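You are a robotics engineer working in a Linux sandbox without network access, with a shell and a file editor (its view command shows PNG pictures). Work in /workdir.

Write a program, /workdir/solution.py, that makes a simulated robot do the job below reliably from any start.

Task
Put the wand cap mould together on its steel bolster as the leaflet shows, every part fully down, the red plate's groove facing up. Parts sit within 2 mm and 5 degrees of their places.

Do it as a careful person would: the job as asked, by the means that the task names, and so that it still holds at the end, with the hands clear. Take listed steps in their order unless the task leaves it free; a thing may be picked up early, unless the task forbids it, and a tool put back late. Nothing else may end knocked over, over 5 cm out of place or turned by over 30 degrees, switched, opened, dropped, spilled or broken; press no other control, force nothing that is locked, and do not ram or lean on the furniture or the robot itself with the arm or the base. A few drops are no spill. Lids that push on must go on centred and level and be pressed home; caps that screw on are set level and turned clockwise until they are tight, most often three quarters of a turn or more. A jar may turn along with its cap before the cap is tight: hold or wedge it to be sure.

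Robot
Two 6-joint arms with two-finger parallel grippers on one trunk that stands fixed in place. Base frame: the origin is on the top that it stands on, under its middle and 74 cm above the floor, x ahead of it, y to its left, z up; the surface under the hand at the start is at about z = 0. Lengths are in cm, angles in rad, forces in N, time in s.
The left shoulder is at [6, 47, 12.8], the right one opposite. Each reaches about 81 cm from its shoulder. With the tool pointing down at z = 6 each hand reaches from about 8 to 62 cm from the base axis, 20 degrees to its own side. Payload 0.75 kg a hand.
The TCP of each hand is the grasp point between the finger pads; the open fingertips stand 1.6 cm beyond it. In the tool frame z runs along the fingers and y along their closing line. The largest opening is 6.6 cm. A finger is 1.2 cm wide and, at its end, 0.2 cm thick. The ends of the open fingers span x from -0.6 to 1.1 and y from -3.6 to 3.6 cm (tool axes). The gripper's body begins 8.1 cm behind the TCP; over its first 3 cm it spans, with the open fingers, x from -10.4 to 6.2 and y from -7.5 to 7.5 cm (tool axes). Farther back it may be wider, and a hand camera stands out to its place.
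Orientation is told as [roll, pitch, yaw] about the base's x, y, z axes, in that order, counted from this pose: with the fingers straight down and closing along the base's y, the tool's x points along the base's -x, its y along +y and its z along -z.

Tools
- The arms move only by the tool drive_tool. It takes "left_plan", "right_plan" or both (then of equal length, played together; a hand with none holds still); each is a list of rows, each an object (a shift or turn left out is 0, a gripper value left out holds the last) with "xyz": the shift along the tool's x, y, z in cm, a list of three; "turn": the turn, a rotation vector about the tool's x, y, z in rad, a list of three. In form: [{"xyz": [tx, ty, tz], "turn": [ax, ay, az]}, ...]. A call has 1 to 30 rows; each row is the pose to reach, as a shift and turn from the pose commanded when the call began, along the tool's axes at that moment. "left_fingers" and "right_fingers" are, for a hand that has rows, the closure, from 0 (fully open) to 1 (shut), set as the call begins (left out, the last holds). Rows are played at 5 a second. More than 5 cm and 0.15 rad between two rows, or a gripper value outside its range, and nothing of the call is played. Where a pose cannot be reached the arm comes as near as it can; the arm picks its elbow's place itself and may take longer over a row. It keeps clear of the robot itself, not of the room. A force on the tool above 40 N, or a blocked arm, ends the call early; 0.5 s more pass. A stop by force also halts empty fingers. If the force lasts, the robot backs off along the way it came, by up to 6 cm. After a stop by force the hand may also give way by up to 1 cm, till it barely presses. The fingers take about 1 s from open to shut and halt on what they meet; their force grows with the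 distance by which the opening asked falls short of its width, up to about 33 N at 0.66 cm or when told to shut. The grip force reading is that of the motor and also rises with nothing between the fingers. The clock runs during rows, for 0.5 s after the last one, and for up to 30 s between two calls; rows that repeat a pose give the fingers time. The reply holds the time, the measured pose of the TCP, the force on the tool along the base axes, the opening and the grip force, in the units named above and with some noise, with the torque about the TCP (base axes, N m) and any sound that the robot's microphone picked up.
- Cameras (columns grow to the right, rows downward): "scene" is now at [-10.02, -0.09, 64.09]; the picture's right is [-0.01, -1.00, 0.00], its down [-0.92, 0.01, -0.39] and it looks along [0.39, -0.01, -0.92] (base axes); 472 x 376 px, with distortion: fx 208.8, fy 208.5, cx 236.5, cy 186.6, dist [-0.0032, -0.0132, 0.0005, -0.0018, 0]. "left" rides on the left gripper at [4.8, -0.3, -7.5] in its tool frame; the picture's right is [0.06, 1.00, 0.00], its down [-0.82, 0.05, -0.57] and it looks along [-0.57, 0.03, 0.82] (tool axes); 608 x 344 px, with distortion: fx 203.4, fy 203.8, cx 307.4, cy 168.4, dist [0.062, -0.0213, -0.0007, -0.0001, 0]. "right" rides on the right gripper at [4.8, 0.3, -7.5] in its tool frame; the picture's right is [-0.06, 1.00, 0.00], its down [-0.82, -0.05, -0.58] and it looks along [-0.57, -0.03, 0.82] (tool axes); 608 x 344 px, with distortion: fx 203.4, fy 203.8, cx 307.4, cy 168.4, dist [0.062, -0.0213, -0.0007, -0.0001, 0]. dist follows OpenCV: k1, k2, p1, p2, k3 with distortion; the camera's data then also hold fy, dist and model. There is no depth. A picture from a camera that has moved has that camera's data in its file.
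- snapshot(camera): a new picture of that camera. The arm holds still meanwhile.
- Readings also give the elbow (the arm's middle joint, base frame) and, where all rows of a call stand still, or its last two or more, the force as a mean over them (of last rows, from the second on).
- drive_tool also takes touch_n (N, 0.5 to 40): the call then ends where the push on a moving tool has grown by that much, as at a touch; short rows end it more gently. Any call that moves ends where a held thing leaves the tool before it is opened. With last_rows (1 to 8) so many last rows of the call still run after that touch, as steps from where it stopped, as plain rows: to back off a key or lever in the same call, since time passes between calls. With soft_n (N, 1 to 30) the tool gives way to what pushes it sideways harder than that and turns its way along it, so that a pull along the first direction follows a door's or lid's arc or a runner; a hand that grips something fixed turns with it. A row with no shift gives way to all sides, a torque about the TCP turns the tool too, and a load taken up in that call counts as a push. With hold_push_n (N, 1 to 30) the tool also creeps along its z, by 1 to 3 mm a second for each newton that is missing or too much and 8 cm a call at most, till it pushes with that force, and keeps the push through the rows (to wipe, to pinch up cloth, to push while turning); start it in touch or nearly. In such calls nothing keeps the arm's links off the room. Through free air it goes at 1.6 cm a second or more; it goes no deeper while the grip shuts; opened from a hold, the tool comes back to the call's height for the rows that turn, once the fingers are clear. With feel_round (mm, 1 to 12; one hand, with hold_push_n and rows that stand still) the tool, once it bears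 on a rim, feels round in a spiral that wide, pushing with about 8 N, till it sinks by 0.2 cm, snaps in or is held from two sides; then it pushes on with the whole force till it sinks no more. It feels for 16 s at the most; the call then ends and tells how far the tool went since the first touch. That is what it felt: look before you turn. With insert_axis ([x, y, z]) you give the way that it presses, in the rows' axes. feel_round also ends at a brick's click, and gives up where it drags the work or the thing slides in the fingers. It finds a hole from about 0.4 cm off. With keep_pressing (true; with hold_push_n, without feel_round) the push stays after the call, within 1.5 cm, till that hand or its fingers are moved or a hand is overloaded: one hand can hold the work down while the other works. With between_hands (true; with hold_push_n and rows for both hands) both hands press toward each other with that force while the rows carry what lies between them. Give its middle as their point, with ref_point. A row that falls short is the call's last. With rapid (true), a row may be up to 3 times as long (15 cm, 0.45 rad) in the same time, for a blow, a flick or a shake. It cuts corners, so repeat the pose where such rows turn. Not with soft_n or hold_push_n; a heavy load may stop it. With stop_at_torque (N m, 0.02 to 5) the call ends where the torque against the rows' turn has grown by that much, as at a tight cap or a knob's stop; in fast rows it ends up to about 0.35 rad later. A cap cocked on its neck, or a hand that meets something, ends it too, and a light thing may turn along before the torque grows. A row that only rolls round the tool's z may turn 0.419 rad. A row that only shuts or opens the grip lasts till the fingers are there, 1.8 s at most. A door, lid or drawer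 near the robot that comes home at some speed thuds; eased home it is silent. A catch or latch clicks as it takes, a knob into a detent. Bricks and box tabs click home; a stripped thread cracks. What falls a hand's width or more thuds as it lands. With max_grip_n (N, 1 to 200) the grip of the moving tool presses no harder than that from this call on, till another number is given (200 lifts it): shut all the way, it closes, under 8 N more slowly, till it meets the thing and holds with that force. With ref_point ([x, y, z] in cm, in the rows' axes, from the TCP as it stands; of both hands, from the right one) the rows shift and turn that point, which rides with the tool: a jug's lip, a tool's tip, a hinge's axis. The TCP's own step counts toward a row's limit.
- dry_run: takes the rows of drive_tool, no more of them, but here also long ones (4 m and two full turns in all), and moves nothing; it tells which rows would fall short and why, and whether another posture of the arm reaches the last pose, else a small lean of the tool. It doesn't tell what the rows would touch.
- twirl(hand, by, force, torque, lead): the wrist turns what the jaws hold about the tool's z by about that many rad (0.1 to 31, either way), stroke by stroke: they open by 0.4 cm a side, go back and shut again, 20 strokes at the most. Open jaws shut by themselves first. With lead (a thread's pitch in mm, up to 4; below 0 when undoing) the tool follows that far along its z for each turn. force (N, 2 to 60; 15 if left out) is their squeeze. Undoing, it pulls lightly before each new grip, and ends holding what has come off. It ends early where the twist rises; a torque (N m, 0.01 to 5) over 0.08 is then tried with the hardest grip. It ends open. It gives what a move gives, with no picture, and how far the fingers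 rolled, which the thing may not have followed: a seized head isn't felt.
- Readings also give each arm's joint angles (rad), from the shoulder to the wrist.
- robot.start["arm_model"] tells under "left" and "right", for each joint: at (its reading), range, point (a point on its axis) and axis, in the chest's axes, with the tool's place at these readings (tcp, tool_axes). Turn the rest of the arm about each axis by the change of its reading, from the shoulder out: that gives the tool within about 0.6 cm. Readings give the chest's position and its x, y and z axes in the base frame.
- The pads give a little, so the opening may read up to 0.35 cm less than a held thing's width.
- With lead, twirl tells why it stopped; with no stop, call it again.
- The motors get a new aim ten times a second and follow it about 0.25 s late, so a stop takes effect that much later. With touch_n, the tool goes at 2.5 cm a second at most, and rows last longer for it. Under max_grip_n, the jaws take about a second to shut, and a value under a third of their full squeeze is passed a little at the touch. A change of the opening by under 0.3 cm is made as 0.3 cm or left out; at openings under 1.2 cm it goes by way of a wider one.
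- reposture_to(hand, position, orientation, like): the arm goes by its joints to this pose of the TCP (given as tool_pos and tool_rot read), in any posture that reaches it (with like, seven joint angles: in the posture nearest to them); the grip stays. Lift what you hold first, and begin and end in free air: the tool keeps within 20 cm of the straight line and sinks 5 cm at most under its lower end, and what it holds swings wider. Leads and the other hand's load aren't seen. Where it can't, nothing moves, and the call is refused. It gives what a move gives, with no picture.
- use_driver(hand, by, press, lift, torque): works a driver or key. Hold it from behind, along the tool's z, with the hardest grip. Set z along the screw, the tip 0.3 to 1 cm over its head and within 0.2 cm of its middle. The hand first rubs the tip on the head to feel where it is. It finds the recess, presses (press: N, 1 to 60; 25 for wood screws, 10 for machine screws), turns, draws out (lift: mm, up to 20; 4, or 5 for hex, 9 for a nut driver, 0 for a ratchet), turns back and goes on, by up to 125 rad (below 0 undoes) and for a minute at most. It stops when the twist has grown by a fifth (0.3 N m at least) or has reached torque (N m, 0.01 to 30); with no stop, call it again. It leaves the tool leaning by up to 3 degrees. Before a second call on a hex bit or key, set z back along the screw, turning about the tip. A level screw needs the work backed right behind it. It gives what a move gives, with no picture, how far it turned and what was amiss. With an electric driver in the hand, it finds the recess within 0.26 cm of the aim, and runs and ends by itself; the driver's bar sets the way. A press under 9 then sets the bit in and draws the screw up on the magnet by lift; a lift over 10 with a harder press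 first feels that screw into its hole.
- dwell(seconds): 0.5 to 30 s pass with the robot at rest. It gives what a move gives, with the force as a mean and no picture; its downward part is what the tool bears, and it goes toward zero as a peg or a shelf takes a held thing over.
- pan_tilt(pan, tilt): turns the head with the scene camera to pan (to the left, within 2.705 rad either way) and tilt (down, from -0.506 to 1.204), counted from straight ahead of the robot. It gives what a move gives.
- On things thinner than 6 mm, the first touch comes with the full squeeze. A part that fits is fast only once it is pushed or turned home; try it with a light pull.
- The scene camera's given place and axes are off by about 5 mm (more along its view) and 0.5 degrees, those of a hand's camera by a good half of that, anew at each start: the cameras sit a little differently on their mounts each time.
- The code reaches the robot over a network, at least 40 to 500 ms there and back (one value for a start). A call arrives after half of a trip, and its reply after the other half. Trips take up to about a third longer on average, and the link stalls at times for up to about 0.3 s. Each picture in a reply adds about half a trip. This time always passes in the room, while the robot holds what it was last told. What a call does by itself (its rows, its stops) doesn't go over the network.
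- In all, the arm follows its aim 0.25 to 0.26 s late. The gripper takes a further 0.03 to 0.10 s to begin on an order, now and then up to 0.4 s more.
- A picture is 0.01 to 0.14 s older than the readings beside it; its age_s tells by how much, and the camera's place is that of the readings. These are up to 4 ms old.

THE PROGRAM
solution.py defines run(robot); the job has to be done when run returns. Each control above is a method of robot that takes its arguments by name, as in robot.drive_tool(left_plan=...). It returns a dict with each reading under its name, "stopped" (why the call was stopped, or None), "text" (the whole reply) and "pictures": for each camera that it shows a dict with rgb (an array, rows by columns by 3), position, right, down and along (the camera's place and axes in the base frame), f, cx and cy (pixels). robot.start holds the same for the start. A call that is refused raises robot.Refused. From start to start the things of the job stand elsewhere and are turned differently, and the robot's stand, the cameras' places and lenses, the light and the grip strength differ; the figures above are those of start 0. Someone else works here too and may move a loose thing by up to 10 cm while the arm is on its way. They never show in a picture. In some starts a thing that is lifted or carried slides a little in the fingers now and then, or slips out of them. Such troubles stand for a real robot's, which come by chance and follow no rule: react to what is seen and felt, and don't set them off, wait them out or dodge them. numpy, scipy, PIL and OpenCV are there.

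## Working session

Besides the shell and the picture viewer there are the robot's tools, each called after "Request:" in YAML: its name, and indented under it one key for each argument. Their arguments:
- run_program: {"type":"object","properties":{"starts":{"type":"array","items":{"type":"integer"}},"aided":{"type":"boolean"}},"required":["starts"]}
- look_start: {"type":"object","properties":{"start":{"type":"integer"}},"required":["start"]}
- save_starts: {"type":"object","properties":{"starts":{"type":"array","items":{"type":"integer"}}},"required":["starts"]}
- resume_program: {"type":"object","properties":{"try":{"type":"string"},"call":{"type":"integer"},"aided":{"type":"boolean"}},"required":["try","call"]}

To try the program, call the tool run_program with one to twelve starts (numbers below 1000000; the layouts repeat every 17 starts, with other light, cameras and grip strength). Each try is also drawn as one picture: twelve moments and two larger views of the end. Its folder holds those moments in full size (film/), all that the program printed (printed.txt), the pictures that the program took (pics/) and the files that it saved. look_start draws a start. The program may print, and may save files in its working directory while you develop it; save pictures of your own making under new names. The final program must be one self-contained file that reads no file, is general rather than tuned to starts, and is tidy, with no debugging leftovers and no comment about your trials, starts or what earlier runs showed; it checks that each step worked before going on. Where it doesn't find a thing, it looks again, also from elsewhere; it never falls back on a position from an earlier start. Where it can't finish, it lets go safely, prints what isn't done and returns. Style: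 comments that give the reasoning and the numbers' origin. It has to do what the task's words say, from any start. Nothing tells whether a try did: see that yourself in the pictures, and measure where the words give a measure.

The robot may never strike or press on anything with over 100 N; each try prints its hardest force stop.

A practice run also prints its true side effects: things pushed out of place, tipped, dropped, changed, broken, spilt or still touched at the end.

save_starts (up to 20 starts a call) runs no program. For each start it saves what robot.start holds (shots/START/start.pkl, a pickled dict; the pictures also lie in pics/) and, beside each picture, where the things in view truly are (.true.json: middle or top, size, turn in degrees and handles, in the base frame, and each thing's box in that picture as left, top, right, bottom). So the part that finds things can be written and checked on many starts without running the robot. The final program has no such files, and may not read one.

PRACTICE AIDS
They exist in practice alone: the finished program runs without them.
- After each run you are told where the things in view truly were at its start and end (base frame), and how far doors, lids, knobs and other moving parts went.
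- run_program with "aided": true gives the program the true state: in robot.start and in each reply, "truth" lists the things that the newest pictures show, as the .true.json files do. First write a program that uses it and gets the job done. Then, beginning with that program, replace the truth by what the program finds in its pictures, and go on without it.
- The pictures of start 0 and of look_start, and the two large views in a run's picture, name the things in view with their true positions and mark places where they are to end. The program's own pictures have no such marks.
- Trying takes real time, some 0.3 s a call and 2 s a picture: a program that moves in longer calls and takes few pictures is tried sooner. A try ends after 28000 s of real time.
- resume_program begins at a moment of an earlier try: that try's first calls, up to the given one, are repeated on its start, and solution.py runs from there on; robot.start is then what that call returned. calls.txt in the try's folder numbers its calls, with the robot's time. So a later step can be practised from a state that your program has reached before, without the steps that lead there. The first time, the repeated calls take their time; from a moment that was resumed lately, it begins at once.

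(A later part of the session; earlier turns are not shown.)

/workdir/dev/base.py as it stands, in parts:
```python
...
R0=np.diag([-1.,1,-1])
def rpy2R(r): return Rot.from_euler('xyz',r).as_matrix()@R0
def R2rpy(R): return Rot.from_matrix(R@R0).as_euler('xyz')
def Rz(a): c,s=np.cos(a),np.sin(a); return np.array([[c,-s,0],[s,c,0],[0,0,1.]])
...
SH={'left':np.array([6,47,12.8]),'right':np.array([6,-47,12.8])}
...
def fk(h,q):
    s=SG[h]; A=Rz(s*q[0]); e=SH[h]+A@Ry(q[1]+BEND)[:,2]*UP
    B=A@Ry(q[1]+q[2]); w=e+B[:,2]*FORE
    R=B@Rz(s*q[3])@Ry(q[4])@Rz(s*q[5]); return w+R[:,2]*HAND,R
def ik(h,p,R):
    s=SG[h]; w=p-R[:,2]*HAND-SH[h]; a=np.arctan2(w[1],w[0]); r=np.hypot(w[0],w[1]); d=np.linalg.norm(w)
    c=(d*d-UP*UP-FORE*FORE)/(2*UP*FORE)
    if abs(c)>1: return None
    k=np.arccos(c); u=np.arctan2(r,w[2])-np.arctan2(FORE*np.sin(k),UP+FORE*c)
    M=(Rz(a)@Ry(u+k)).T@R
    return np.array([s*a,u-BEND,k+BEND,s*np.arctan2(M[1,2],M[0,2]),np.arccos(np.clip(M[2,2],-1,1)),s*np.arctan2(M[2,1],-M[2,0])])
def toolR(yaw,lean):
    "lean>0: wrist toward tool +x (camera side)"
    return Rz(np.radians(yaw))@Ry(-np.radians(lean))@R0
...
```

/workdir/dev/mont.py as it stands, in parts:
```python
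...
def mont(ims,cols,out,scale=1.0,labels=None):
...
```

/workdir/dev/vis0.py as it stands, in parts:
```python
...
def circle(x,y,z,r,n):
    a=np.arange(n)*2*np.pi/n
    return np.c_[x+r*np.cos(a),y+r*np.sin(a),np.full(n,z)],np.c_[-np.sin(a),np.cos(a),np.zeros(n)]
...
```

View /workdir/view/a.png

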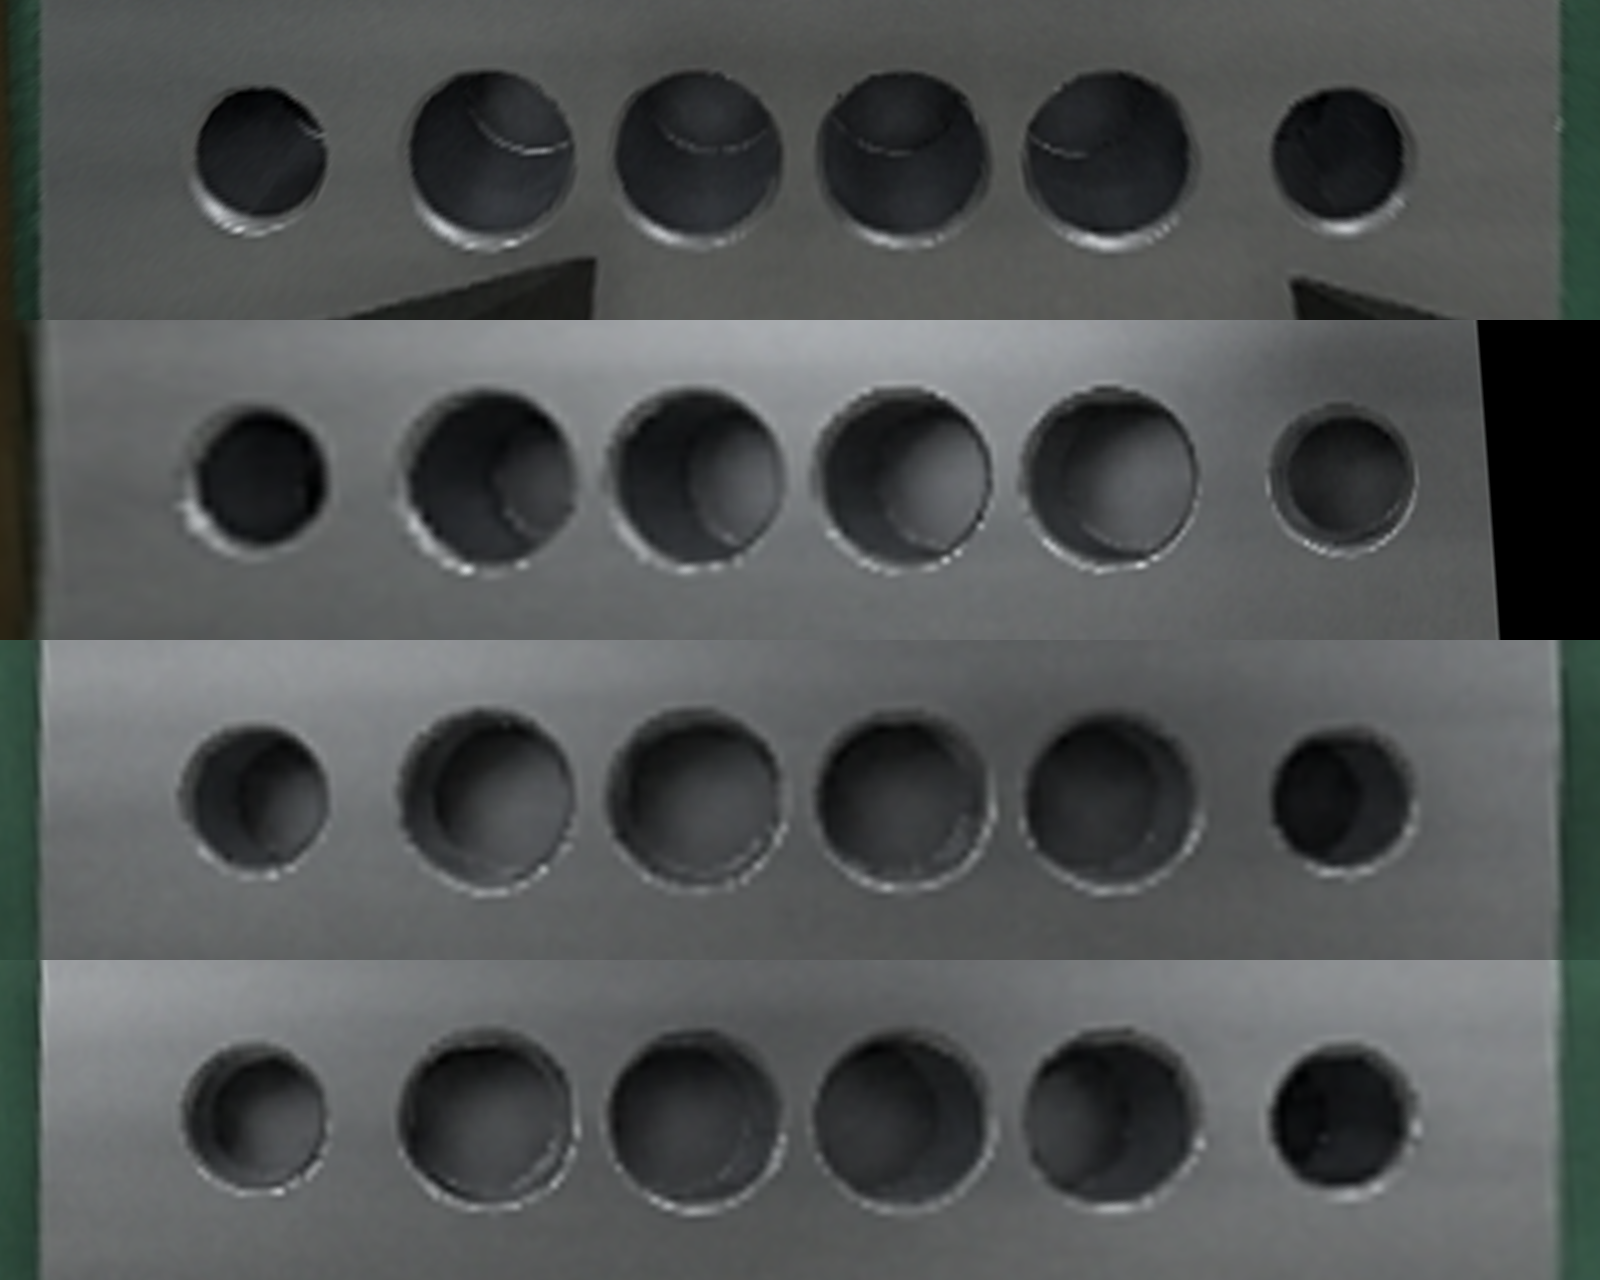

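```bash
cd /workdir; cat >> dev/base.py <<'EOF'
def jac(h,q):
    p,R=fk(h,q); J=np.zeros((6,6))
    for j in range(6):
        d=np.zeros(6); d[j]=1e-5; p1,R1=fk(h,q+d); J[:3,j]=(p1-p)/1e-5/100; J[3:,j]=Rot.from_matrix(R1@R.T).as_rotvec()/1e-5
    return J
EOF
cat > dev/an4.py <<'EOF'
import sys; sys.path.insert(0,'/workdir/dev')
from base import *
np.set_printoptions(linewidth=200,suppress=True)
L=pickle.load(open('runs/004_start0/log.pkl','rb'))
X=[];Y=[]
for i,(k,a,r) in enumerate(L):
    if k=='move' or k=='dwell':
        if k=='move': h,p,R=a
        q=np.delete(r[h+'_joint angles'],2); tau=jac(h,q).T@np.r_[r[h+'_ft_force'],r[h+'_wrist_torque']]; dq=q-ik(h,p,R)
        if 31<=i<=109: X.append(dq);Y.append(tau)
        if i<9 or 109<=i<=141 and i%2 or i in(1,151,152,154): print(i,h[0],(dq*1000).round(),tau.round(2))
X=np.array(X);Y=np.array(Y)
for j in range(6):
    c=np.polyfit(X[:,j],Y[:,j],1); print(j,c.round(2),np.std(Y[:,j]-np.polyval(c,X[:,j])).round(3),Y[:,j].min().round(2),Y[:,j].max().round(2))
print(L[2][2]['text'][-700:])
for s in (0,1,2):
    d=pickle.load(open(f'shots/{s}/start.pkl','rb'))
    for c,p in d['pictures'].items(): print(s,c,p['f'],p['fy'],p['cx'],p['cy'],p['dist'])
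EOF
python3 dev/an4.py
```

```text
1 l [ -1.  16. -13.   0.  -2.  -4.] [ 0.34 -0.31 -3.38  0.24 -2.13  0.02]
2 r [-4.  6. -4.  0.  6. -5.] [-0.08 -1.68 -1.62 -0.01 -0.21 -0.  ]
3 r [ -3.  21. -16.   0.  13.  -5.] [-0.46  2.98  5.52 -0.08  4.61 -0.04]
5 r [ 2. 30. -2.  0.  8. -1.] [-0.34 -1.89 -4.34 -0.08 -3.13  0.01]
7 r [ -2.  51. -11.   9.   9.  -5.] [ 1.28 -0.47 -5.06 -0.13 -4.24 -0.01]
109 r [  1. -31.  -7.  -0.   6.   3.] [ 0.16 -1.97 -2.47  0.17 -0.97 -0.01]
111 r [-0.  1. -6.  3.  4. -4.] [-0.21 -0.27  1.48 -0.11  1.32  0.03]
113 r [-0.  4. -3.  3.  0. -5.] [-0.31 -1.87 -1.79  0.11 -0.61  0.01]
115 r [-0.  7.  4.  2. -3. -3.] [0.24 0.1  1.53 0.02 1.01 0.03]
117 r [-0.  9.  8.  1. -1. -3.] [ 0.88  2.26  4.23 -0.02  2.3  -0.02]
121 r [-2. 28. -4.  5. -7. -5.] [ 0.27 -0.15 -3.58  0.1  -2.11  0.01]
123 r [ -0.  -2.  11.   3. -11. -11.] [ 1.15  0.79  4.01 -0.1   1.87  0.02]
125 r [-0. 31. -9.  4. -2. -1.] [ 0.09 -0.21 -3.69 -0.13 -2.1   0.01]
127 r [-2. 31. -6.  1. -8. -0.] [ 1.01  0.55 -3.07 -0.44 -1.8   0.05]
129 r [ 13.  13.  22.  -3. -23.   6.] [ 0.36  1.84  1.65  0.11 -0.47 -0.03]
131 r [  6.  -1.  -4.  -2. -11.   1.] [-0.17 -1.14 -1.43 -0.21  0.06 -0.07]
133 r [-375. -108.  -94.  503.  -77. -742.] [ 0.03 -0.5  -2.93 -0.26 -1.29  0.03]
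135 r [ 3.  3. 11.  0. -5. -2.] [ 0.21  1.98  1.95  0.   -0.33 -0.01]
137 r [-25.   2.   4.  16.  -5. -36.] [ 0.21 -0.18 -2.97  0.24 -1.59  0.01]
139 r [-20. -20.   3.  16.   1. -29.] [-0.23 -0.87 -1.   -0.16  0.36 -0.01]
141 r [-211.  -29.  -51.  205.  -82. -363.] [ 0.28 -0.49 -2.97 -0.53 -1.42  0.07]
151 l [-2.  4. 15.  2.  4. -4.] [-0.15  1.46  4.56 -0.13  3.05 -0.01]
152 l [-0.  5. 15.  2.  2. -0.] [-0.57  1.57  4.95 -0.25  3.77 -0.01]
154 l [-0. 12. -7.  2.  1. -0.] [ 0.43 -2.93 -2.33  0.12 -0.34  0.  ]
0 [119.3   -0.21] 0.496 -1.22 1.44
1 [-20.59  -0.12] 1.644 -2.62 3.19
2 [431.1   0.4] 1.694 -5.14 5.22
3 [-29.31   0.02] 0.186 -0.4 0.39
4 [-460.78    0.96] 1.569 -3.61 3.34
5 [ 1.57 -0.01] 0.027 -0.09 0.06
33, 34.88, 24.95]
left_tool_rot: [0.002, 0.004, -0.002]
left_ft_force: [7.3, -6.0, 4.1]
left_wrist_torque: [-0.11, -0.32, 0.05]
left_gripper_width: 6.6
left_grasp_force: 0.0
left_joint angles: [0.56, -0.428, 0.0, 1.92, 0.002, 1.653, 0.557]
left_elbow: [-0.0, 50.7, 42.61]
right_tool_pos: [30.12, -10.11, 19.93]
right_tool_rot: [-0.005, 0.002, 0.002]
right_ft_force: [1.4, 1.8, 4.7]
right_wrist_torque: [-0.18, 0.15, 0.0]
right_gripper_width: 6.6
right_grasp_force: 0.1
right_joint angles: [0.991, 0.288, 0.0, 1.283, 0.0, 1.578, 0.99]
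right_elbow: [13.79, -35.12, 39.89]
chest position: [-0.0, 0.0, 12.79]
chest axes: [[1.0, 0.0, 0.0], [0.0, 1.0, 0.0], [0.0, 0.0, 1.0]]
head pan, tilt: [-0.014, 1.166]
0 scene 208.8 208.5 236.5 186.6 [-0.0032 -0.0132  0.0005 -0.0018  0.    ]
0 right 203.4 203.8 307.4 168.4 [ 0.062  -0.0213 -0.0007 -0.0001  0.    ]
0 left 203.4 203.8 307.4 168.4 [ 0.062  -0.0213 -0.0007 -0.0001  0.    ]
1 scene 203.7 203.4 236.5 186.6 [-0.0032 -0.0132  0.0005 -0.0018  0.    ]
1 right 203.4 203.8 307.4 168.4 [ 0.062  -0.0213 -0.0007 -0.0001  0.    ]
1 left 203.4 203.8 307.4 168.4 [ 0.062  -0.0213 -0.0007 -0.0001  0.    ]
2 scene 244.8 244.5 236.5 186.6 [-0.0032 -0.0132  0.0005 -0.0018  0.    ]
2 right 203.4 203.8 307.4 168.4 [ 0.062  -0.0213 -0.0007 -0.0001  0.    ]
2 left 203.4 203.8 307.4 168.4 [ 0.062  -0.0213 -0.0007 -0.0001  0.    ]
```

```bash
cd /workdir; cat > dev/an4.py <<'EOF'
import sys; sys.path.insert(0,'/workdir/dev')
from base import *
np.set_printoptions(linewidth=200,suppress=True)
L=pickle.load(open('runs/004_start0/log.pkl','rb'))
for i in(131,133,135,137,141,143):
    k,(h,p,R),r=L[i]; print(i,r['time_s'],p,R2rpy(R).round(2),r[h+'_tool_pos'],r[h+'_tool_rot'],r[h+'_joint angles'],r['stopped'],{k:v for k,v in r.items() if not k.startswith(('left_','right_','chest','head')) and k not in('text','truth','pictures','stopped','time_s')})
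print(L[133][2]['text'][-300:])
X=[];Y=[];Y2=[]
for i,(k,a,r) in enumerate(L):
    if k=='move' or k=='dwell':
        if k=='move': h,p,R=a
        q=np.delete(r[h+'_joint angles'],2); dq=q-ik(h,p,R); J=jac(h,q); z=fk(h,q)[1][:,2]*0.2
        Jw=J[:3]-np.cross(J[3:].T,z).T
        if 31<=i<=109: X.append(dq);Y.append(np.r_[Jw.T[:3]@r[h+'_ft_force'],J[3:].T[3:]@r[h+'_wrist_torque']])
X=np.array(X);Y=np.array(Y)
for j in range(6):
    c=np.polyfit(X[:,j],Y[:,j],1); print(j,c.round(2),np.std(Y[:,j]-np.polyval(c,X[:,j])).round(3),Y[:,j].min().round(2),Y[:,j].max().round(2))
print(np.c_[X[:,1]*1000,Y[:,1],X[:,2]*1000,Y[:,2]][4:30].round(1).T)
EOF
python3 dev/an4.py
```

```text
131 153.8 [ 17.  -22.5   7. ] [0. 0. 0.] [17.0, -22.21, 7.13] [0.012, -0.008, 0.007] [1.155, -0.143, 0.0, 2.285, -0.002, 0.984, 1.15] None {"right joints allow a turn about the tool's z of": [1.92, -4.189]}
133 155.5 [ 14.  -22.5   4. ] [ 0.   -0.61  0.  ] [15.89, -22.26, 5.58] [-0.005, -0.202, 0.003] [1.337, -0.141, 0.0, 2.363, -0.255, 0.894, 1.491] None {'right hand out of reach, approached as far as the arm can': "row 3 (row 3: the arm would meet the robot's body; short by 0.7 cm and 0.105 rad)", "right joints allow a turn about the tool's z of": [1.571, 0.0]}
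135 157.3 [ 18. -22.  12.] [0. 0. 0.] [17.78, -22.26, 11.65] [-0.009, 0.004, 0.005] [1.126, -0.195, 0.0, 2.169, 0.0, 1.176, 1.121] None {"right joints allow a turn about the tool's z of": [1.92, -4.189]}
137 159.8 [ 23.  -36.6   9. ] [0. 0. 0.] [23.03, -36.86, 8.83] [0.01, 0.009, 0.003] [0.524, -0.419, 0.0, 2.468, 0.016, 1.094, 0.513] None {"right joints allow a turn about the tool's z of": [2.443, -3.491]}
141 163.7 [ 21.  -36.6   3.5] [ 0.   -0.61  0.  ] [21.59, -36.69, 3.73] [0.014, -0.499, -0.013] [1.033, -0.538, 0.0, 2.854, -0.707, 0.675, 1.569] None {'right hand out of reach, approached as far as the arm can': "row 6 (row 6: the arm would meet the robot's body; short by 0.4 cm and 0.105 rad)", "right joints allow a turn about the tool's z of": [0.0, 0.0]}
143 166.2 [ 30. -45.  12.] [0. 0. 0.] [30.9, -45.27, 10.87] [0.019, 0.11, 0.004] [0.051, -0.197, 0.0, 2.204, 0.026, 1.246, 0.037] None {"right joints allow a turn about the tool's z of": [2.967, -2.967]}
ed as far as the arm can: row 3 (row 3: the arm would meet the robot's body; short by 0.7 cm and 0.105 rad)
right joints allow a turn about the tool's z of: [1.571, 0.0]
chest position: [-0.0, 0.0, 12.79]
chest axes: [[1.0, 0.0, 0.0], [0.0, 1.0, 0.0], [0.0, 0.0, 1.0]]
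head pan, tilt: [-0.014, 1.166]
0 [94.22 -0.18] 0.285 -0.57 0.83
1 [115.56   2.75] 0.35 -2.02 3.5
2 [177.99   0.2 ] 0.706 -1.8 2.27
3 [32.97 -0.05] 0.041 -0.12 0.11
4 [66.83 -0.07] 0.153 -0.33 0.37
5 [ 1.57 -0.01] 0.027 -0.09 0.06
[[-38.3 -39.3 -38.2 -38.3 -37.3 -37.3 -36.4 -32.3 -29.3 -26.3 -23.2 -20.3 -17.3 -14.4 -11.4  -8.5  -6.7  -3.8  -1.   -5.8  -8.7 -11.5 -14.4 -19.4 -22.3 -27.1]
 [ -1.7  -1.9  -1.3  -1.5  -1.1  -1.5  -1.3  -1.4  -0.7  -0.9   0.    0.1   0.4   0.8   1.2   1.8   2.1   2.2   3.    2.5   2.2   1.6   1.2   0.8   0.2  -0.2]
 [  6.2  11.2   9.2   7.2   6.3   5.5   4.7  -0.5  -5.7 -10.8  -6.8  -9.8 -13.8  -9.7 -10.6 -10.5  -6.3  -4.   -5.8   1.    5.7   1.5   3.4   2.3   4.2   7.2]
 [  0.3   1.5   1.8   1.9   2.    1.8   2.    0.4  -0.4  -1.4  -1.4  -1.   -1.4  -1.5  -1.4  -1.2  -1.1  -1.4  -1.2   0.4   1.3   2.1   2.    2.2   1.9   2. ]]
```

```bash
cd /workdir; cat > dev/rec.py <<'EOF'


# ---- development harness (not part of the final program) ----
import pickle as _pk, time as _tm, traceback as _tb
class _Rec:
    def __init__(s, r):
        s._r = r; s.start = r.start; s.Refused = r.Refused; s.log = [('start', None, r.start)]
    def __getattr__(s, k):
        f = getattr(s._r, k)
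        def g(**a):
            try:
                out = f(**a)
            except s.Refused as e:
                s.log.append((k, a, {'refused': str(e)})); raise
            s.log.append((k, a, out)); return out
        return g
_notes = []
_rec = None
def note(*a):
    _notes.append((len(_rec.log) - 1 if _rec else -1,) + a)
_run = run
def run(robot):
    global _rec
    _rec = _Rec(robot); t = _tm.time()
    try:
        _run(_rec)
    except Exception:
        print(_tb.format_exc()[-900:])
    finally:
        _pk.dump((_rec.log, _notes), open('log.pkl', 'wb')); print('real %.0f s, cpu %.0f s' % (_tm.time() - t, _tm.process_time()))
EOF
cat > dev/x3.py <<'EOF'
def note(*a): pass
class Arm:
    def __init__(s,rig,h):
        s.rig=rig; s.h=h; s.cmd=s.q()+np.array([0,-.012,0,0,0,0]); s.side=np.zeros(6)
        s.est=np.c_[[0,-.012,0,0,0,0],[.005,.022,.009,.003,.005,.005]]
        s.cov=np.array([np.diag([.005**2,.002**2])]*6); s.cov[1]*=4
    def pose(s): r=s.rig.last; return np.array(r[s.h+'_tool_pos']),rpy2R(r[s.h+'_tool_rot'])
    def q(s):
        q=np.delete(s.rig.last[s.h+'_joint angles'],2); return q
    def play(s,Q,fingers=None,hold=1,tol=.0012):
        q=s.q(); q0=q; C=[]
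        for g in Q:
            m=np.abs(g-q)>tol; s.side[m]=np.sign(g-q)[m]; q=np.where(m,g,q)
            c=g+s.est[:,0]+s.side*s.est[:,1]
            C.append(np.where(np.abs(q-q0)>0,c,s.cmd))
        prev=s.cmd; rows=[]
        for c in C:
            (pa,Ra),(pb,Rb)=fk(s.h,prev),fk(s.h,c)
            n=int(max(np.linalg.norm(pb-pa)/4.8,Rot.from_matrix(Ra.T@Rb).magnitude()/.14))+1
            rows+=[prev+(c-prev)*(i+1)/n for i in range(n)]; prev=c
        rows+=[prev]*hold
        while rows:
            part,rows=rows[:30],rows[30:]; p0,R0_=fk(s.h,s.cmd); plan=[]
            for c in part:
                p,R=fk(s.h,c); plan.append({'xyz':(R0_.T@(p-p0)).tolist(),'turn':Rot.from_matrix(R0_.T@R).as_rotvec().tolist()})
            a={s.h+'_plan':plan}
            if fingers is not None: a[s.h+'_fingers']=fingers
            s.rig.last=r=s.rig.r.drive_tool(**a); s.cmd=part[-1]
            bad=[k for k in r if 'out of reach' in k]
            if r['stopped'] or bad: raise RuntimeError(str((r['stopped'],[r[k] for k in bad],p)))
        q1=s.q(); note('play',s.h,q0,Q[-1],q1,s.cmd,s.side.copy(),s.est.copy())
        for j in np.flatnonzero(q!=q0):
            s.cov[j,0,0]+=.001**2+(.02*np.abs(q1-q0).max())**2
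            H=np.array([1,s.side[j]]); K=s.cov[j]@H/(H@s.cov[j]@H+.002**2)
            s.est[j]+=K*(q[j]-q1[j]); s.cov[j]-=np.outer(K,H@s.cov[j])
    def path(s,p,R,step=3.):
        p0,Ra=s.pose(); sh=SH[s.h]
        def dec(p,R):
            az=np.arctan2(p[1]-sh[1],p[0]-sh[0]); M=Rz(-az)@R@R0; y,b,c=Rot.from_matrix(M).as_euler('ZYX')
            return np.array([az,np.hypot(*(p-sh)[:2]),p[2],y,b,c])
        a,b=dec(p0,Ra),dec(np.array(p,float),R)
        n=int(max(np.linalg.norm(p-p0)/step,abs(b[3]-a[3]+b[0]-a[0])/.12,abs(b[4]-a[4])/.1))+1; Q=[]
        for i in range(1,n+1):
            x=a+(b-a)*i/n; q=ik(s.h,np.array([sh[0]+x[1]*np.cos(x[0]),sh[1]+x[1]*np.sin(x[0]),x[2]]),Rz(x[0])@Rot.from_euler('ZYX',x[3:]).as_matrix()@R0)
            assert q is not None,(p,R); Q.append(q)
        return Q
    def move(s,p,R,**k): s.play(s.path(np.array(p,float),R),**k)
class Rig:
    def __init__(s,r): s.r=r; s.last=r.start; s.arm={h:Arm(s,h) for h in SH}
    def snap(s,h,tag):
        s.r.snapshot(camera=h); note('snap',h,tag,s.last)
def run(robot):
    g=Rig(robot); L,R=g.arm['left'],g.arm['right']
    T={t['name']:t for t in robot.start['truth']}; b=np.array(T['mould bolster']['centre'])*[1,1,0]
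    L.move([25,38,25],toolR(0,0)); R.move([25,-38,25],toolR(0,0)); g.snap('scene','all')
    for A,sg in((R,1),(L,-1)):
        for d,yaw,lean in [([-2,-2,16],0,-10),([0,0,14],-45,-25),([0,0,13],-80,-25),([0,5,11],-80,-28),([0,-5,9],-75,-22),([-4,-4,14],30,0),([0,0,14],80,15)]:
            p=b+np.array(d)*[1,sg,1]; Rr=toolR(yaw*sg,lean)
            if ik(A.h,p,Rr) is None or ik(A.h,p,Rr)[2]<.6: continue
            A.move(p,Rr); g.snap(A.h,'bol')
            if lean<-20:
                for i in range(5): A.play([ik(A.h,p,Rr)]); note('fine',i,p,A.pose()[0])
        if sg==1:
            for p,yaw,lean in [([30,-15,20],30,-10),([33,-25,18],0,-25),([33,-25,16],-70,-25),([33,-25,16],100,-25),([30,-38,14],90,-5),([24,-36,14],30,-10),([18,-25,16],0,-10),([22,-25,16],90,-25),([42,-30,18],0,-35)]:
                A.move(p,toolR(yaw,lean)); g.snap(A.h,'rack')
            A.move([33,-27,14],toolR(-30,-25))
            for f in(0,.2,.4,.6,.8,1,0): A.play([A.q()],fingers=f,hold=5); g.snap(A.h,'fing')
            A.move([25,-38,25],toolR(0,0))
        else:
            for p,yaw,lean in [([30,15,18],-30,-10),([33,25,14],0,-25),([33,36,14],0,-15),([33,43,14],0,-25),([30,36,10],0,0),([30,30,16],-90,-20),([30,30,16],60,-20),([18,25,16],0,0)]:
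                A.move(p,toolR(yaw,lean)); g.snap(A.h,'board')
    L.move([25,20,22],toolR(0,0)); R.move([25,-15,14],toolR(90,45)); g.snap('right','other'); g.snap('scene','other')
    L.move([25,20,22],toolR(-90,0)); g.snap('right','other'); g.snap('scene','other')
    L.move([25,20,22],toolR(90,0)); g.snap('right','other')
EOF
(sed '/^class Rig/,/^def jac/{/^def jac/!d}' dev/base.py; cat dev/x3.py dev/rec.py) > solution.py; python3 -c "import solution"
```

```text
(no output)
```

Request:
run_program:
  starts: [1,14,7]
  aided: true

```text
start 1: the program ran to its end; ended at 167 s after 130 calls; force stops 0; side effects: none; picture: runs/005_start1/film.png
truly, at the start (base frame, cm): mould bolster middle [29.3, 2.8, 1.2], turned -78.0 degrees; gold stripper plate middle [34.3, 36.2, 2.1], turned -1.0 degrees; silver cavity plate middle [34.0, 19.2, 2.7], turned -1.0 degrees; red runner plate middle [34.5, 44.7, 2.1], turned -1.0 degrees; blue top plate middle [34.2, 27.7, 2.3], turned -1.0 degrees; core pin middle [32.6, -47.4, 2.3], turned 16.0 degrees; core pin middle [40.8, 4.4, 2.3], turned 48.0 degrees; core pin middle [15.5, -34.2, 2.3], turned -44.0 degrees; core pin middle [21.1, -34.4, 2.3], turned -180.0 degrees; guide pillar middle [35.2, -13.1, 4.1], turned -89.0 degrees; guide bush middle [35.4, -23.5, 1.7], turned -89.0 degrees; guide pillar middle [35.3, -18.3, 4.1], turned -89.0 degrees; guide bush middle [42.7, -34.9, 1.1], turned -5.0 degrees; sprue bush middle [10.7, -23.9, 1.4], turned -153.0 degrees; locating ring middle [41.7, -16.2, 0.6], turned -59.0 degrees; plate board middle [34.2, 31.9, 0.8], turned -91.0 degrees
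truly, at the end (base frame, cm): mould bolster middle [29.3, 2.8, 1.2], turned -78.0 degrees; gold stripper plate middle [34.3, 36.2, 2.1], turned -1.0 degrees; silver cavity plate middle [34.0, 19.2, 2.7], turned -1.0 degrees; red runner plate middle [34.5, 44.7, 2.1], turned -1.0 degrees; blue top plate middle [34.2, 27.7, 2.3], turned -1.0 degrees; core pin middle [32.6, -47.4, 2.3], turned 16.0 degrees; core pin middle [40.8, 4.4, 2.3], turned 48.0 degrees; core pin middle [15.5, -34.2, 2.3], turned -44.0 degrees; core pin middle [21.1, -34.4, 2.3], turned -180.0 degrees; guide pillar middle [35.2, -13.1, 4.1], turned -89.0 degrees; guide pillar middle [35.3, -18.3, 4.1], turned -89.0 degrees; sprue bush middle [10.7, -23.9, 1.4], turned -153.0 degrees; locating ring middle [41.7, -16.2, 0.6], turned -59.0 degrees; core rack middle [32.4, -23.9, 0.7], turned -89.0 degrees; plate board middle [34.2, 31.9, 0.8], turned -91.0 degrees; blue air hose middle [49.3, 39.0, 0.4]
real 119 s, cpu 1 s

start 14: the program ran to its end; ended at 211 s after 130 calls; force stops 0; side effects: none; picture: runs/005_start14/film.png
truly, at the start (base frame, cm): mould bolster middle [30.5, 2.5, 1.2], turned -88.0 degrees; gold stripper plate middle [33.4, 36.1, 2.1], turned 0.0 degrees; silver cavity plate middle [33.5, 19.1, 2.7], turned 0.0 degrees; red runner plate middle [33.4, 44.6, 2.1], turned 0.0 degrees; blue top plate middle [33.5, 27.6, 2.3], turned 0.0 degrees; core pin middle [13.8, -1.5, 2.3], turned -139.0 degrees; core pin middle [22.6, -5.7, 2.3], turned 144.0 degrees; core pin middle [21.2, -22.8, 2.3], turned 101.0 degrees; core pin middle [22.2, -29.8, 2.3], turned -4.0 degrees; guide pillar middle [36.8, -14.5, 4.1], turned -90.0 degrees; guide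 bush middle [36.8, -24.9, 1.7], turned -90.0 degrees; guide pillar middle [36.8, -19.7, 4.1], turned -90.0 degrees; guide bush middle [46.1, -21.2, 1.1], turned -84.0 degrees; sprue bush middle [14.9, -30.2, 1.4], turned 41.0 degrees; locating ring middle [45.7, -34.0, 1.0], turned -106.0 degrees; plate board middle [33.4, 31.8, 0.8], turned -90.0 degrees
truly, at the end (base frame, cm): mould bolster middle [30.5, 2.5, 1.2], turned -88.0 degrees; gold stripper plate middle [33.4, 36.1, 2.1], turned 0.0 degrees; silver cavity plate middle [33.5, 19.1, 2.7], turned 0.0 degrees; red runner plate middle [33.4, 44.6, 2.1], turned 0.0 degrees; blue top plate middle [33.5, 27.6, 2.3], turned 0.0 degrees; core pin middle [13.8, -1.5, 2.3], turned -139.0 degrees; core pin middle [22.6, -5.7, 2.3], turned 144.0 degrees; core pin middle [21.2, -22.8, 2.3], turned 101.0 degrees; core pin middle [22.2, -29.8, 2.3], turned -4.0 degrees; guide pillar middle [36.8, -14.5, 4.1], turned -90.0 degrees; guide bush middle [36.8, -24.9, 1.7], turned -90.0 degrees; guide bush middle [46.1, -21.2, 1.1], turned -84.0 degrees; sprue bush middle [14.9, -30.2, 1.4], turned 41.0 degrees; core rack middle [33.8, -25.3, 0.7], turned -90.0 degrees; plate board middle [33.4, 31.8, 0.8], turned -90.0 degrees; mould leaflet middle [56.7, 5.2, 13.3], turned -86.0 degrees
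real 136 s, cpu 1 s

start 7: the program ran to its end; ended at 181 s after 128 calls; force stops 0; side effects: none; picture: runs/005_start7/film.png
truly, at the start (base frame, cm): mould bolster middle [32.7, -3.3, 1.2], turned -89.0 degrees; gold stripper plate middle [34.8, 30.9, 2.1], turned 0.0 degrees; silver cavity plate middle [34.8, 13.9, 2.7], turned 0.0 degrees; red runner plate middle [34.8, 39.4, 2.1], turned 0.0 degrees; blue top plate middle [34.8, 22.4, 2.3], turned 0.0 degrees; core pin middle [24.7, -0.5, 2.3], turned -87.0 degrees; core pin middle [41.9, 0.1, 2.3], turned 173.0 degrees; core pin middle [30.0, -29.9, 2.9], turned -90.0 degrees; core pin middle [14.1, -25.5, 2.3], turned -30.0 degrees; guide pillar middle [36.6, -19.4, 4.1], turned -90.0 degrees; guide bush middle [36.6, -29.8, 1.7], turned -90.0 degrees; guide pillar middle [36.6, -24.6, 4.1], turned -90.0 degrees; guide bush middle [21.7, -46.2, 1.1], turned 178.0 degrees; sprue bush middle [13.6, -33.7, 1.4], turned 117.0 degrees; locating ring middle [45.4, -34.7, 0.9], turned 59.0 degrees; core rack middle [33.6, -30.3, 0.7], turned -90.0 degrees
truly, at the end (base frame, cm): mould bolster middle [32.7, -3.3, 1.2], turned -89.0 degrees; gold stripper plate middle [34.8, 30.9, 2.1], turned 0.0 degrees; silver cavity plate middle [34.8, 13.9, 2.7], turned 0.0 degrees; red runner plate middle [34.8, 39.4, 2.1], turned 0.0 degrees; blue top plate middle [34.8, 22.4, 2.3], turned 0.0 degrees; core pin middle [24.7, -0.5, 2.3], turned -87.0 degrees; core pin middle [41.9, 0.1, 2.3], turned 173.0 degrees; core pin middle [14.1, -25.5, 2.3], turned -30.0 degrees; guide pillar middle [36.6, -24.6, 4.1], turned -90.0 degrees; guide bush middle [21.7, -46.2, 1.1], turned 178.0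 degrees; sprue bush middle [13.6, -33.7, 1.4], turned 117.0 degrees; core rack middle [33.6, -30.3, 0.7], turned -90.0 degrees; plate board middle [34.8, 26.7, 0.8], turned -90.0 degrees; blue air hose middle [49.3, 34.0, 0.4]; mould leaflet middle [59.0, -2.8, 13.3], turned -83.0 degrees; blue hose plug middle [47.1, 45.2, 0.7], turned 180.0 degrees
real 124 s, cpu 1 s
```

```bash
ls /workdir/runs
```

```text
002_start1
003_start0
004_start0
005_start1
005_start14
005_start7
```

```bash
cd /workdir; cat > dev/an5.py <<'EOF'
import sys; sys.path.insert(0,'/workdir/dev')
from base import *; from mont import mont
np.set_printoptions(linewidth=200,suppress=True)
for s in(1,14,7):
    L,N=pickle.load(open(f'runs/005_start{s}/log.pkl','rb'))
    o=''
    for n in N:
        if n[1]=='fine': o+=('\n' if n[2]==0 else ' ')+str((n[4]-n[3]).round(2))
    print(s,o)
    if s==1:
      for n in N:
        if n[1]=='play' and n[2]=='right' and np.abs(n[4]-n[3]).max()>.05: print(n[0],'err',((n[5]-n[4])*1000).round(),'lag',((n[6]-n[5])*1000).round(),n[7],(n[8][:,1]*1000).round(),(n[8][1:3,0]*1000).round())
ims=[L[n[0]][2]['pictures'][n[2]]['rgb'] for n in N if n[1]=='snap' and n[3]=='other']
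ims=[ims[0][::-1,::-1],ims[2][::-1,::-1],ims[4][::-1,::-1],cv2.resize(ims[3][0:170,100:400],None,fx=2,fy=2)]
mont(ims,2,'a',1.3)
EOF
python3 dev/an5.py
```

```text
1 
[-0.39 -0.1   0.08] [0.12 0.04 0.31] [-0.05 -0.14 -0.14] [-0.1  -0.02 -0.11] [-0.09  0.06  0.18]
[-0.14 -0.07  0.1 ] [-0.14 -0.05  0.05] [-0.11  0.   -0.06] [-0.02 -0.03 -0.06] [ 0.06 -0.03 -0.03]
[ 0.02  0.1  -0.02] [0.   0.02 0.11] [ 0.07 -0.07  0.09] [ 0.06 -0.1   0.08] [-0.04  0.08  0.4 ]
[ 0.05  0.1  -0.03] [-0.08 -0.13 -0.03] [-0.01 -0.07  0.17] [ 0.09  0.09 -0.04] [-0.17 -0.03  0.22]
[-0.14  0.01  0.19] [-0.04 -0.08  0.24] [-0.01  0.13  0.  ] [-0.02  0.13 -0.03] [0.02 0.08 0.1 ]
[0.18 0.05 0.14] [-0.15  0.12  0.06] [-0.05  0.21  0.06] [-0.02 -0.01  0.09] [-0.05  0.12 -0.32]
[ 0.05  0.   -0.09] [ 0.    0.08 -0.04] [0.09 0.02 0.2 ] [-0.11 -0.02  0.17] [-0.1   0.12 -0.24]
[-0.07  0.12  0.08] [ 0.    0.07 -0.07] [-0.14  0.04  0.09] [0.01 0.02 0.11] [0.05 0.09 0.13]
2 err [ -6. -16.   6.   0.  -6.  -7.] lag [  1. -18.   3.  -2.  11.   2.] [-1. -1.  1.  1.  1. -1.] [ 5. 22.  9.  3.  5.  5.] [-12.   0.]
4 err [ 10.  29. -14.  -4.  11.  11.] lag [ 1. -6. -0.  7.  0.  1.] [ 1.  1. -1.  1.  1.  1.] [ 5. 21.  9.  3.  5.  5.] [ 3. -6.]
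6 err [-5.  6. -3. -2. -3. -0.] lag [ -4. -51.  19.   9.  -7.   1.] [-1. -1.  1.  1. -1.  1.] [ 5. 20.  9.  3.  5.  5.] [-25.   8.]
13 err [ 1. -6.  5. -3. -3. -2.] lag [  1. -46.  15.   3.  -8.   1.] [ 1. -1.  1. -1. -1.  1.] [ 3. 22.  8.  3.  2.  2.] [-31.  12.]
20 err [-0.  6. -7. -1.  6.  3.] lag [ 1. -6. -5.  9. -6.  0.] [ 1.  1. -1.  1. -1.  1.] [ 3. 22. 10.  4.  3.  2.] [-22.  -2.]
27 err [ -3. -12.  11.  -1.  -1.  -5.] lag [ -2. -41.  10.  -0.  -5.  -1.] [-1. -1.  1. -1. -1. -1.] [ 3. 23. 11.  4.  4.  3.] [-30.  10.]
34 err [ 3.  2. -3. -3.  2.  3.] lag [  1. -46.  12.   0.  -5.  -3.] [ 1. -1.  1. -1. -1. -1.] [ 3. 22. 10.  3.  4.  3.] [-21.  -1.]
36 err [-3.  2. -7.  4. -2. -3.] lag [-1. -4. -2.  2. -4. -0.] [-1.  1. -1.  1. -1. -1.] [ 3. 22. 10.  3.  4.  3.] [-24.   2.]
38 err [  3. -11.   5.  -5.   2.   3.] lag [ -5. -37.  14.   7.   2.   3.] [-1. -1.  1.  1.  1.  1.] [ 3. 22. 10.  3.  4.  3.] [-26.   8.]
40 err [-2. -0. -1.  4. -1. -2.] lag [ -2. -37.  15.   3.   3.   4.] [-1. -1.  1.  1.  1.  1.] [ 3. 22. 10.  3.  4.  3.] [-16.   4.]
42 err [-4. -6.  7.  8. -1. -5.] lag [  1. -31.   8.  -4.  -4.  10.] [-1. -1.  1.  1. -1.  1.] [ 3. 22. 10.  3.  4.  3.] [-15.   5.]
44 err [  5.   2.  -1. -10.  -1.  10.] lag [  1. -33.   9.  -1.  -2.  -6.] [ 1. -1.  1. -1. -1. -1.] [ 3. 22. 10.  3.  4.  3.] [-10.  -2.]
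46 err [ 3. -5.  6.  1. -6.  3.] lag [ -8. -28.   4.   4.   4. -10.] [-1. -1.  1.  1. -1. -1.] [ 3. 22. 10.  3.  4.  3.] [-11.  -1.]
48 err [-2. -7. -4.  3.  3. -5.] lag [ -0. -22.   8.   1.   8.   1.] [ 1. -1.  1.  1.  1.  1.] [ 3. 22. 10.  3.  4.  3.] [-7. -6.]
50 err [-7. 23. -7. -6.  2. -6.] lag [ 6. -1. -5.  7. -2.  7.] [ 1.  1. -1.  1. -1.  1.] [ 3. 22. 10.  3.  4.  3.] [-0. -3.]
52 err [ 7.  1.  2. -0.  2.  6.] lag [-1. -2. 13.  2. -4. -5.] [ 1.  1.  1. -1. -1. -1.] [ 3. 22. 10.  3.  4.  3.] [-23.   5.]
54 err [-2.  3. -9.  8.  7. -2.] lag [-4. -5.  2. -0. -4.  2.] [-1.  1. -1.  1.  1.  1.] [ 3. 22. 10.  3.  4.  3.] [-24.   3.]
56 err [ -2. -14.  10.   3.  -5.  -4.] lag [  3. -35.  12.  -3.  -6.   6.] [ 1. -1.  1.  1. -1.  1.] [ 3. 22. 10.  3.  4.  3.] [-27.  12.]
71 err [  3. -18.   6.  -2.  -5.  -0.] lag [  0. -17.   6.  -7.   6.   0.] [ 1. -1.  1. -1.  1. -1.] [ 3. 22. 10.  3.  4.  3.] [-13.   2.]
123 err [  3.  22.  -8. -11.  -3.   6.] lag [-1.  4. -6. 10.  9. -6.] [ 1.  1. -1.  1.  1. -1.] [ 3. 22. 10.  3.  4.  3.] [ 4. -4.]
14 
[-0.14  0.02  0.08] [0.15 0.09 0.33] [0.15 0.13 0.38] [0.15 0.14 0.12] [ 0.08  0.09 -0.2 ]
[ 0.17 -0.05  0.12] [0.02 0.03 0.11] [-0.03  0.04  0.04] [-0.06  0.    0.11] [-0.01 -0.09  0.18]
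[-0.17 -0.02  0.07] [-0.07 -0.02  0.14] [-0.02 -0.04  0.13] [ 0.   -0.03  0.14] [ 0.01 -0.02  0.13]
[ 0.15 -0.18  0.13] [-0.02 -0.01  0.17] [-0.03 -0.02 -0.13] [-0.01 -0.1  -0.14] [ 0.05 -0.14 -0.02]
[-0.19  0.03  0.25] [-0.08 -0.07  0.11] [-0.04  0.07 -0.2 ] [-0.04  0.03  0.02] [0.04 0.   0.16]
[ 0.21 -0.04  0.07] [-0.03  0.    0.09] [-0.13 -0.09  0.13] [-0.06  0.02  0.12] [-0.06  0.04  0.14]
[ 0.21  0.08 -0.04] [-0.09  0.02 -0.09] [-0.04  0.04 -0.05] [-0.04  0.05 -0.04] [ 0.02  0.17 -0.11]
[0.06 0.03 0.05] [ 0.1   0.18 -0.02] [-0.05  0.03  0.07] [-0.01 -0.02  0.1 ] [-0.03 -0.09  0.1 ]
7 
[-0.14  0.04  0.28] [ 0.04 -0.12 -0.1 ] [-0.06 -0.06 -0.12] [-0.01 -0.01  0.07] [-0.06 -0.05 -0.03]
[-0.02 -0.02 -0.19] [-0.06 -0.06  0.06] [-0.06 -0.07  0.07] [-0.08 -0.07  0.09] [-0.09 -0.07  0.11]
[ 0.02 -0.01  0.01] [-0.02 -0.02 -0.06] [ 0.04 -0.    0.01] [ 0.08 -0.04  0.04] [ 0.07 -0.07  0.05]
[-0.15 -0.16  0.08] [ 0.07 -0.02  0.1 ] [-0.04  0.01  0.04] [ 0.03 -0.12 -0.06] [-0.07  0.   -0.02]
[ 0.2   0.37 -0.14] [-0.18  0.19  0.13] [-0.09  0.08  0.16] [ 0.07 -0.15  0.1 ] [0.04 0.13 0.14]
[0.06 0.06 0.21] [0.07 0.15 0.05] [0.06 0.04 0.09] [0.04 0.04 0.05] [0.01 0.   0.02]
[ 0.03 -0.05 -0.02] [ 0.04 -0.1   0.04] [-0.04  0.03 -0.1 ] [-0.08  0.05 -0.08] [-0.09  0.1   0.12]
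[-0.03  0.2  -0.09] [-0.1   0.2  -0.12] [-0.01  0.03  0.14] [-0.03  0.09  0.01] [-0.03  0.11 -0.03]
```

View /workdir/view/a.png

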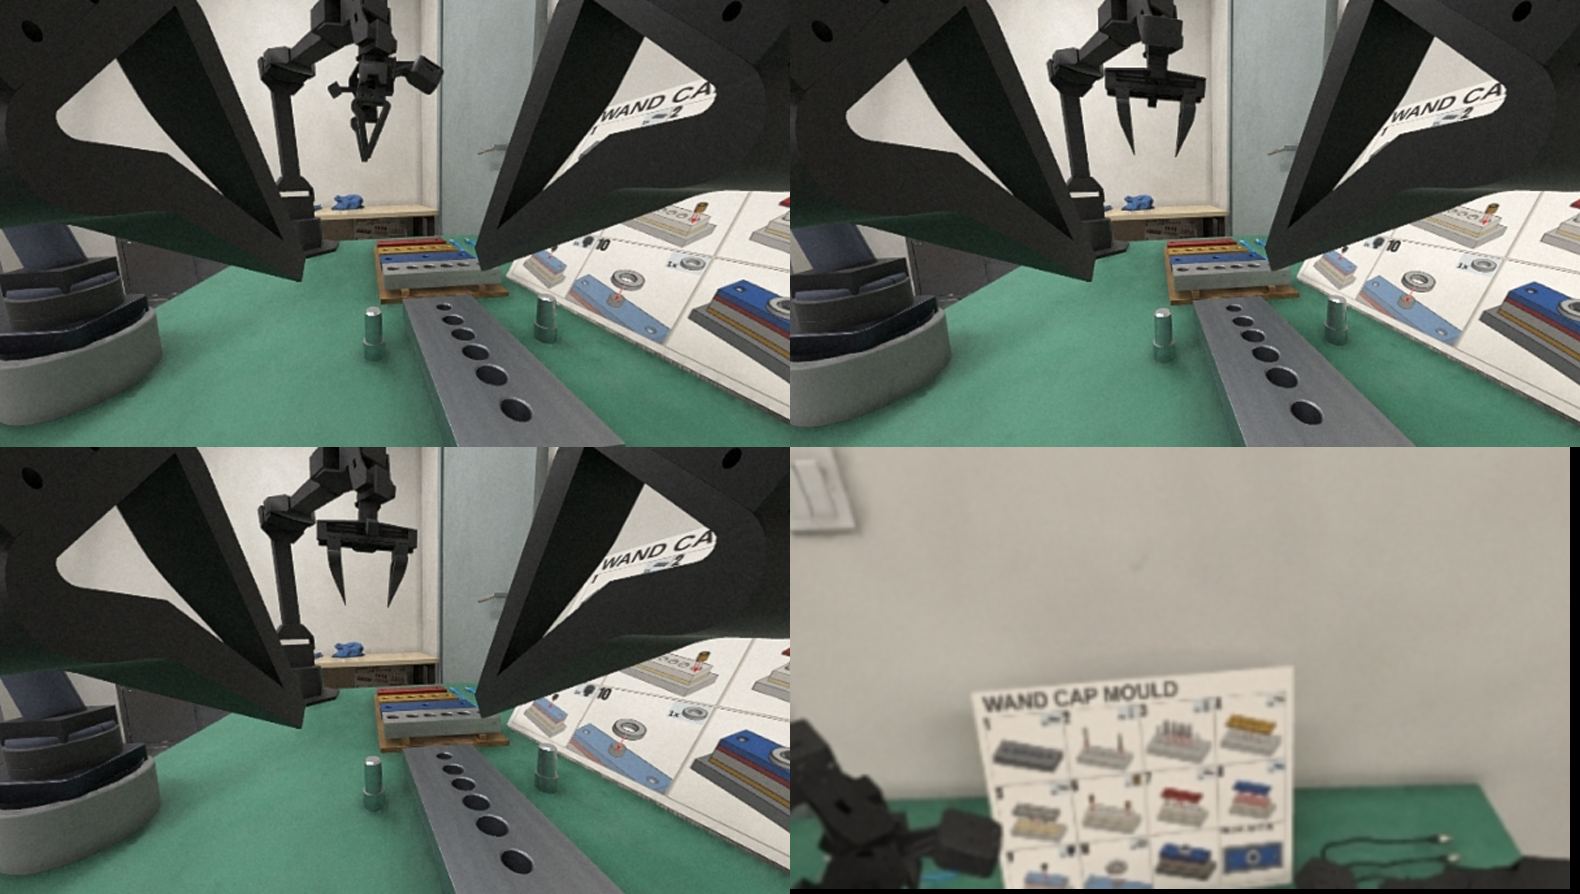

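```bash
cd /workdir; cat > dev/an6.py <<'EOF'
import sys; sys.path.insert(0,'/workdir/dev')
from vis0 import *; from mont import mont
L,N=pickle.load(open(f'runs/005_start7/log.pkl','rb'))
ims=[L[n[0]][2]['pictures'][n[2]]['rgb'] for n in N if n[1]=='snap' and n[3]=='other']
g=lambda im:(np.clip(im/140.,0,1)**0.6*255).astype(np.uint8)
mont([g(ims[k][::-1,::-1][0:130,230:350]) for k in(0,2,4)],3,'a',4)
F=[(L[n[0]][2]['pictures'][n[2]]['rgb'],n[4]['right_gripper_width']) for n in N if n[1]=='snap' and n[3]=='fing']
print([f[1] for f in F])
o=[]
for k in(0,4):
    im=cv2.resize(g(F[k][0][::-1,::-1]),None,fx=2.5,fy=2.5,interpolation=cv2.INTER_CUBIC)[:640]
    for x in range(0,608,50):
        for y in range(0,260,50):
            cv2.circle(im,(int((x+.5)*2.5),int((y+.5)*2.5)),2,(255,0,0),-1)
    o.append(im)
mont(o,1,'b')
EOF
python3 dev/an6.py
```

```text
[6.61, 5.28, 3.99, 2.58, 1.29, 0.0, 6.61]
```

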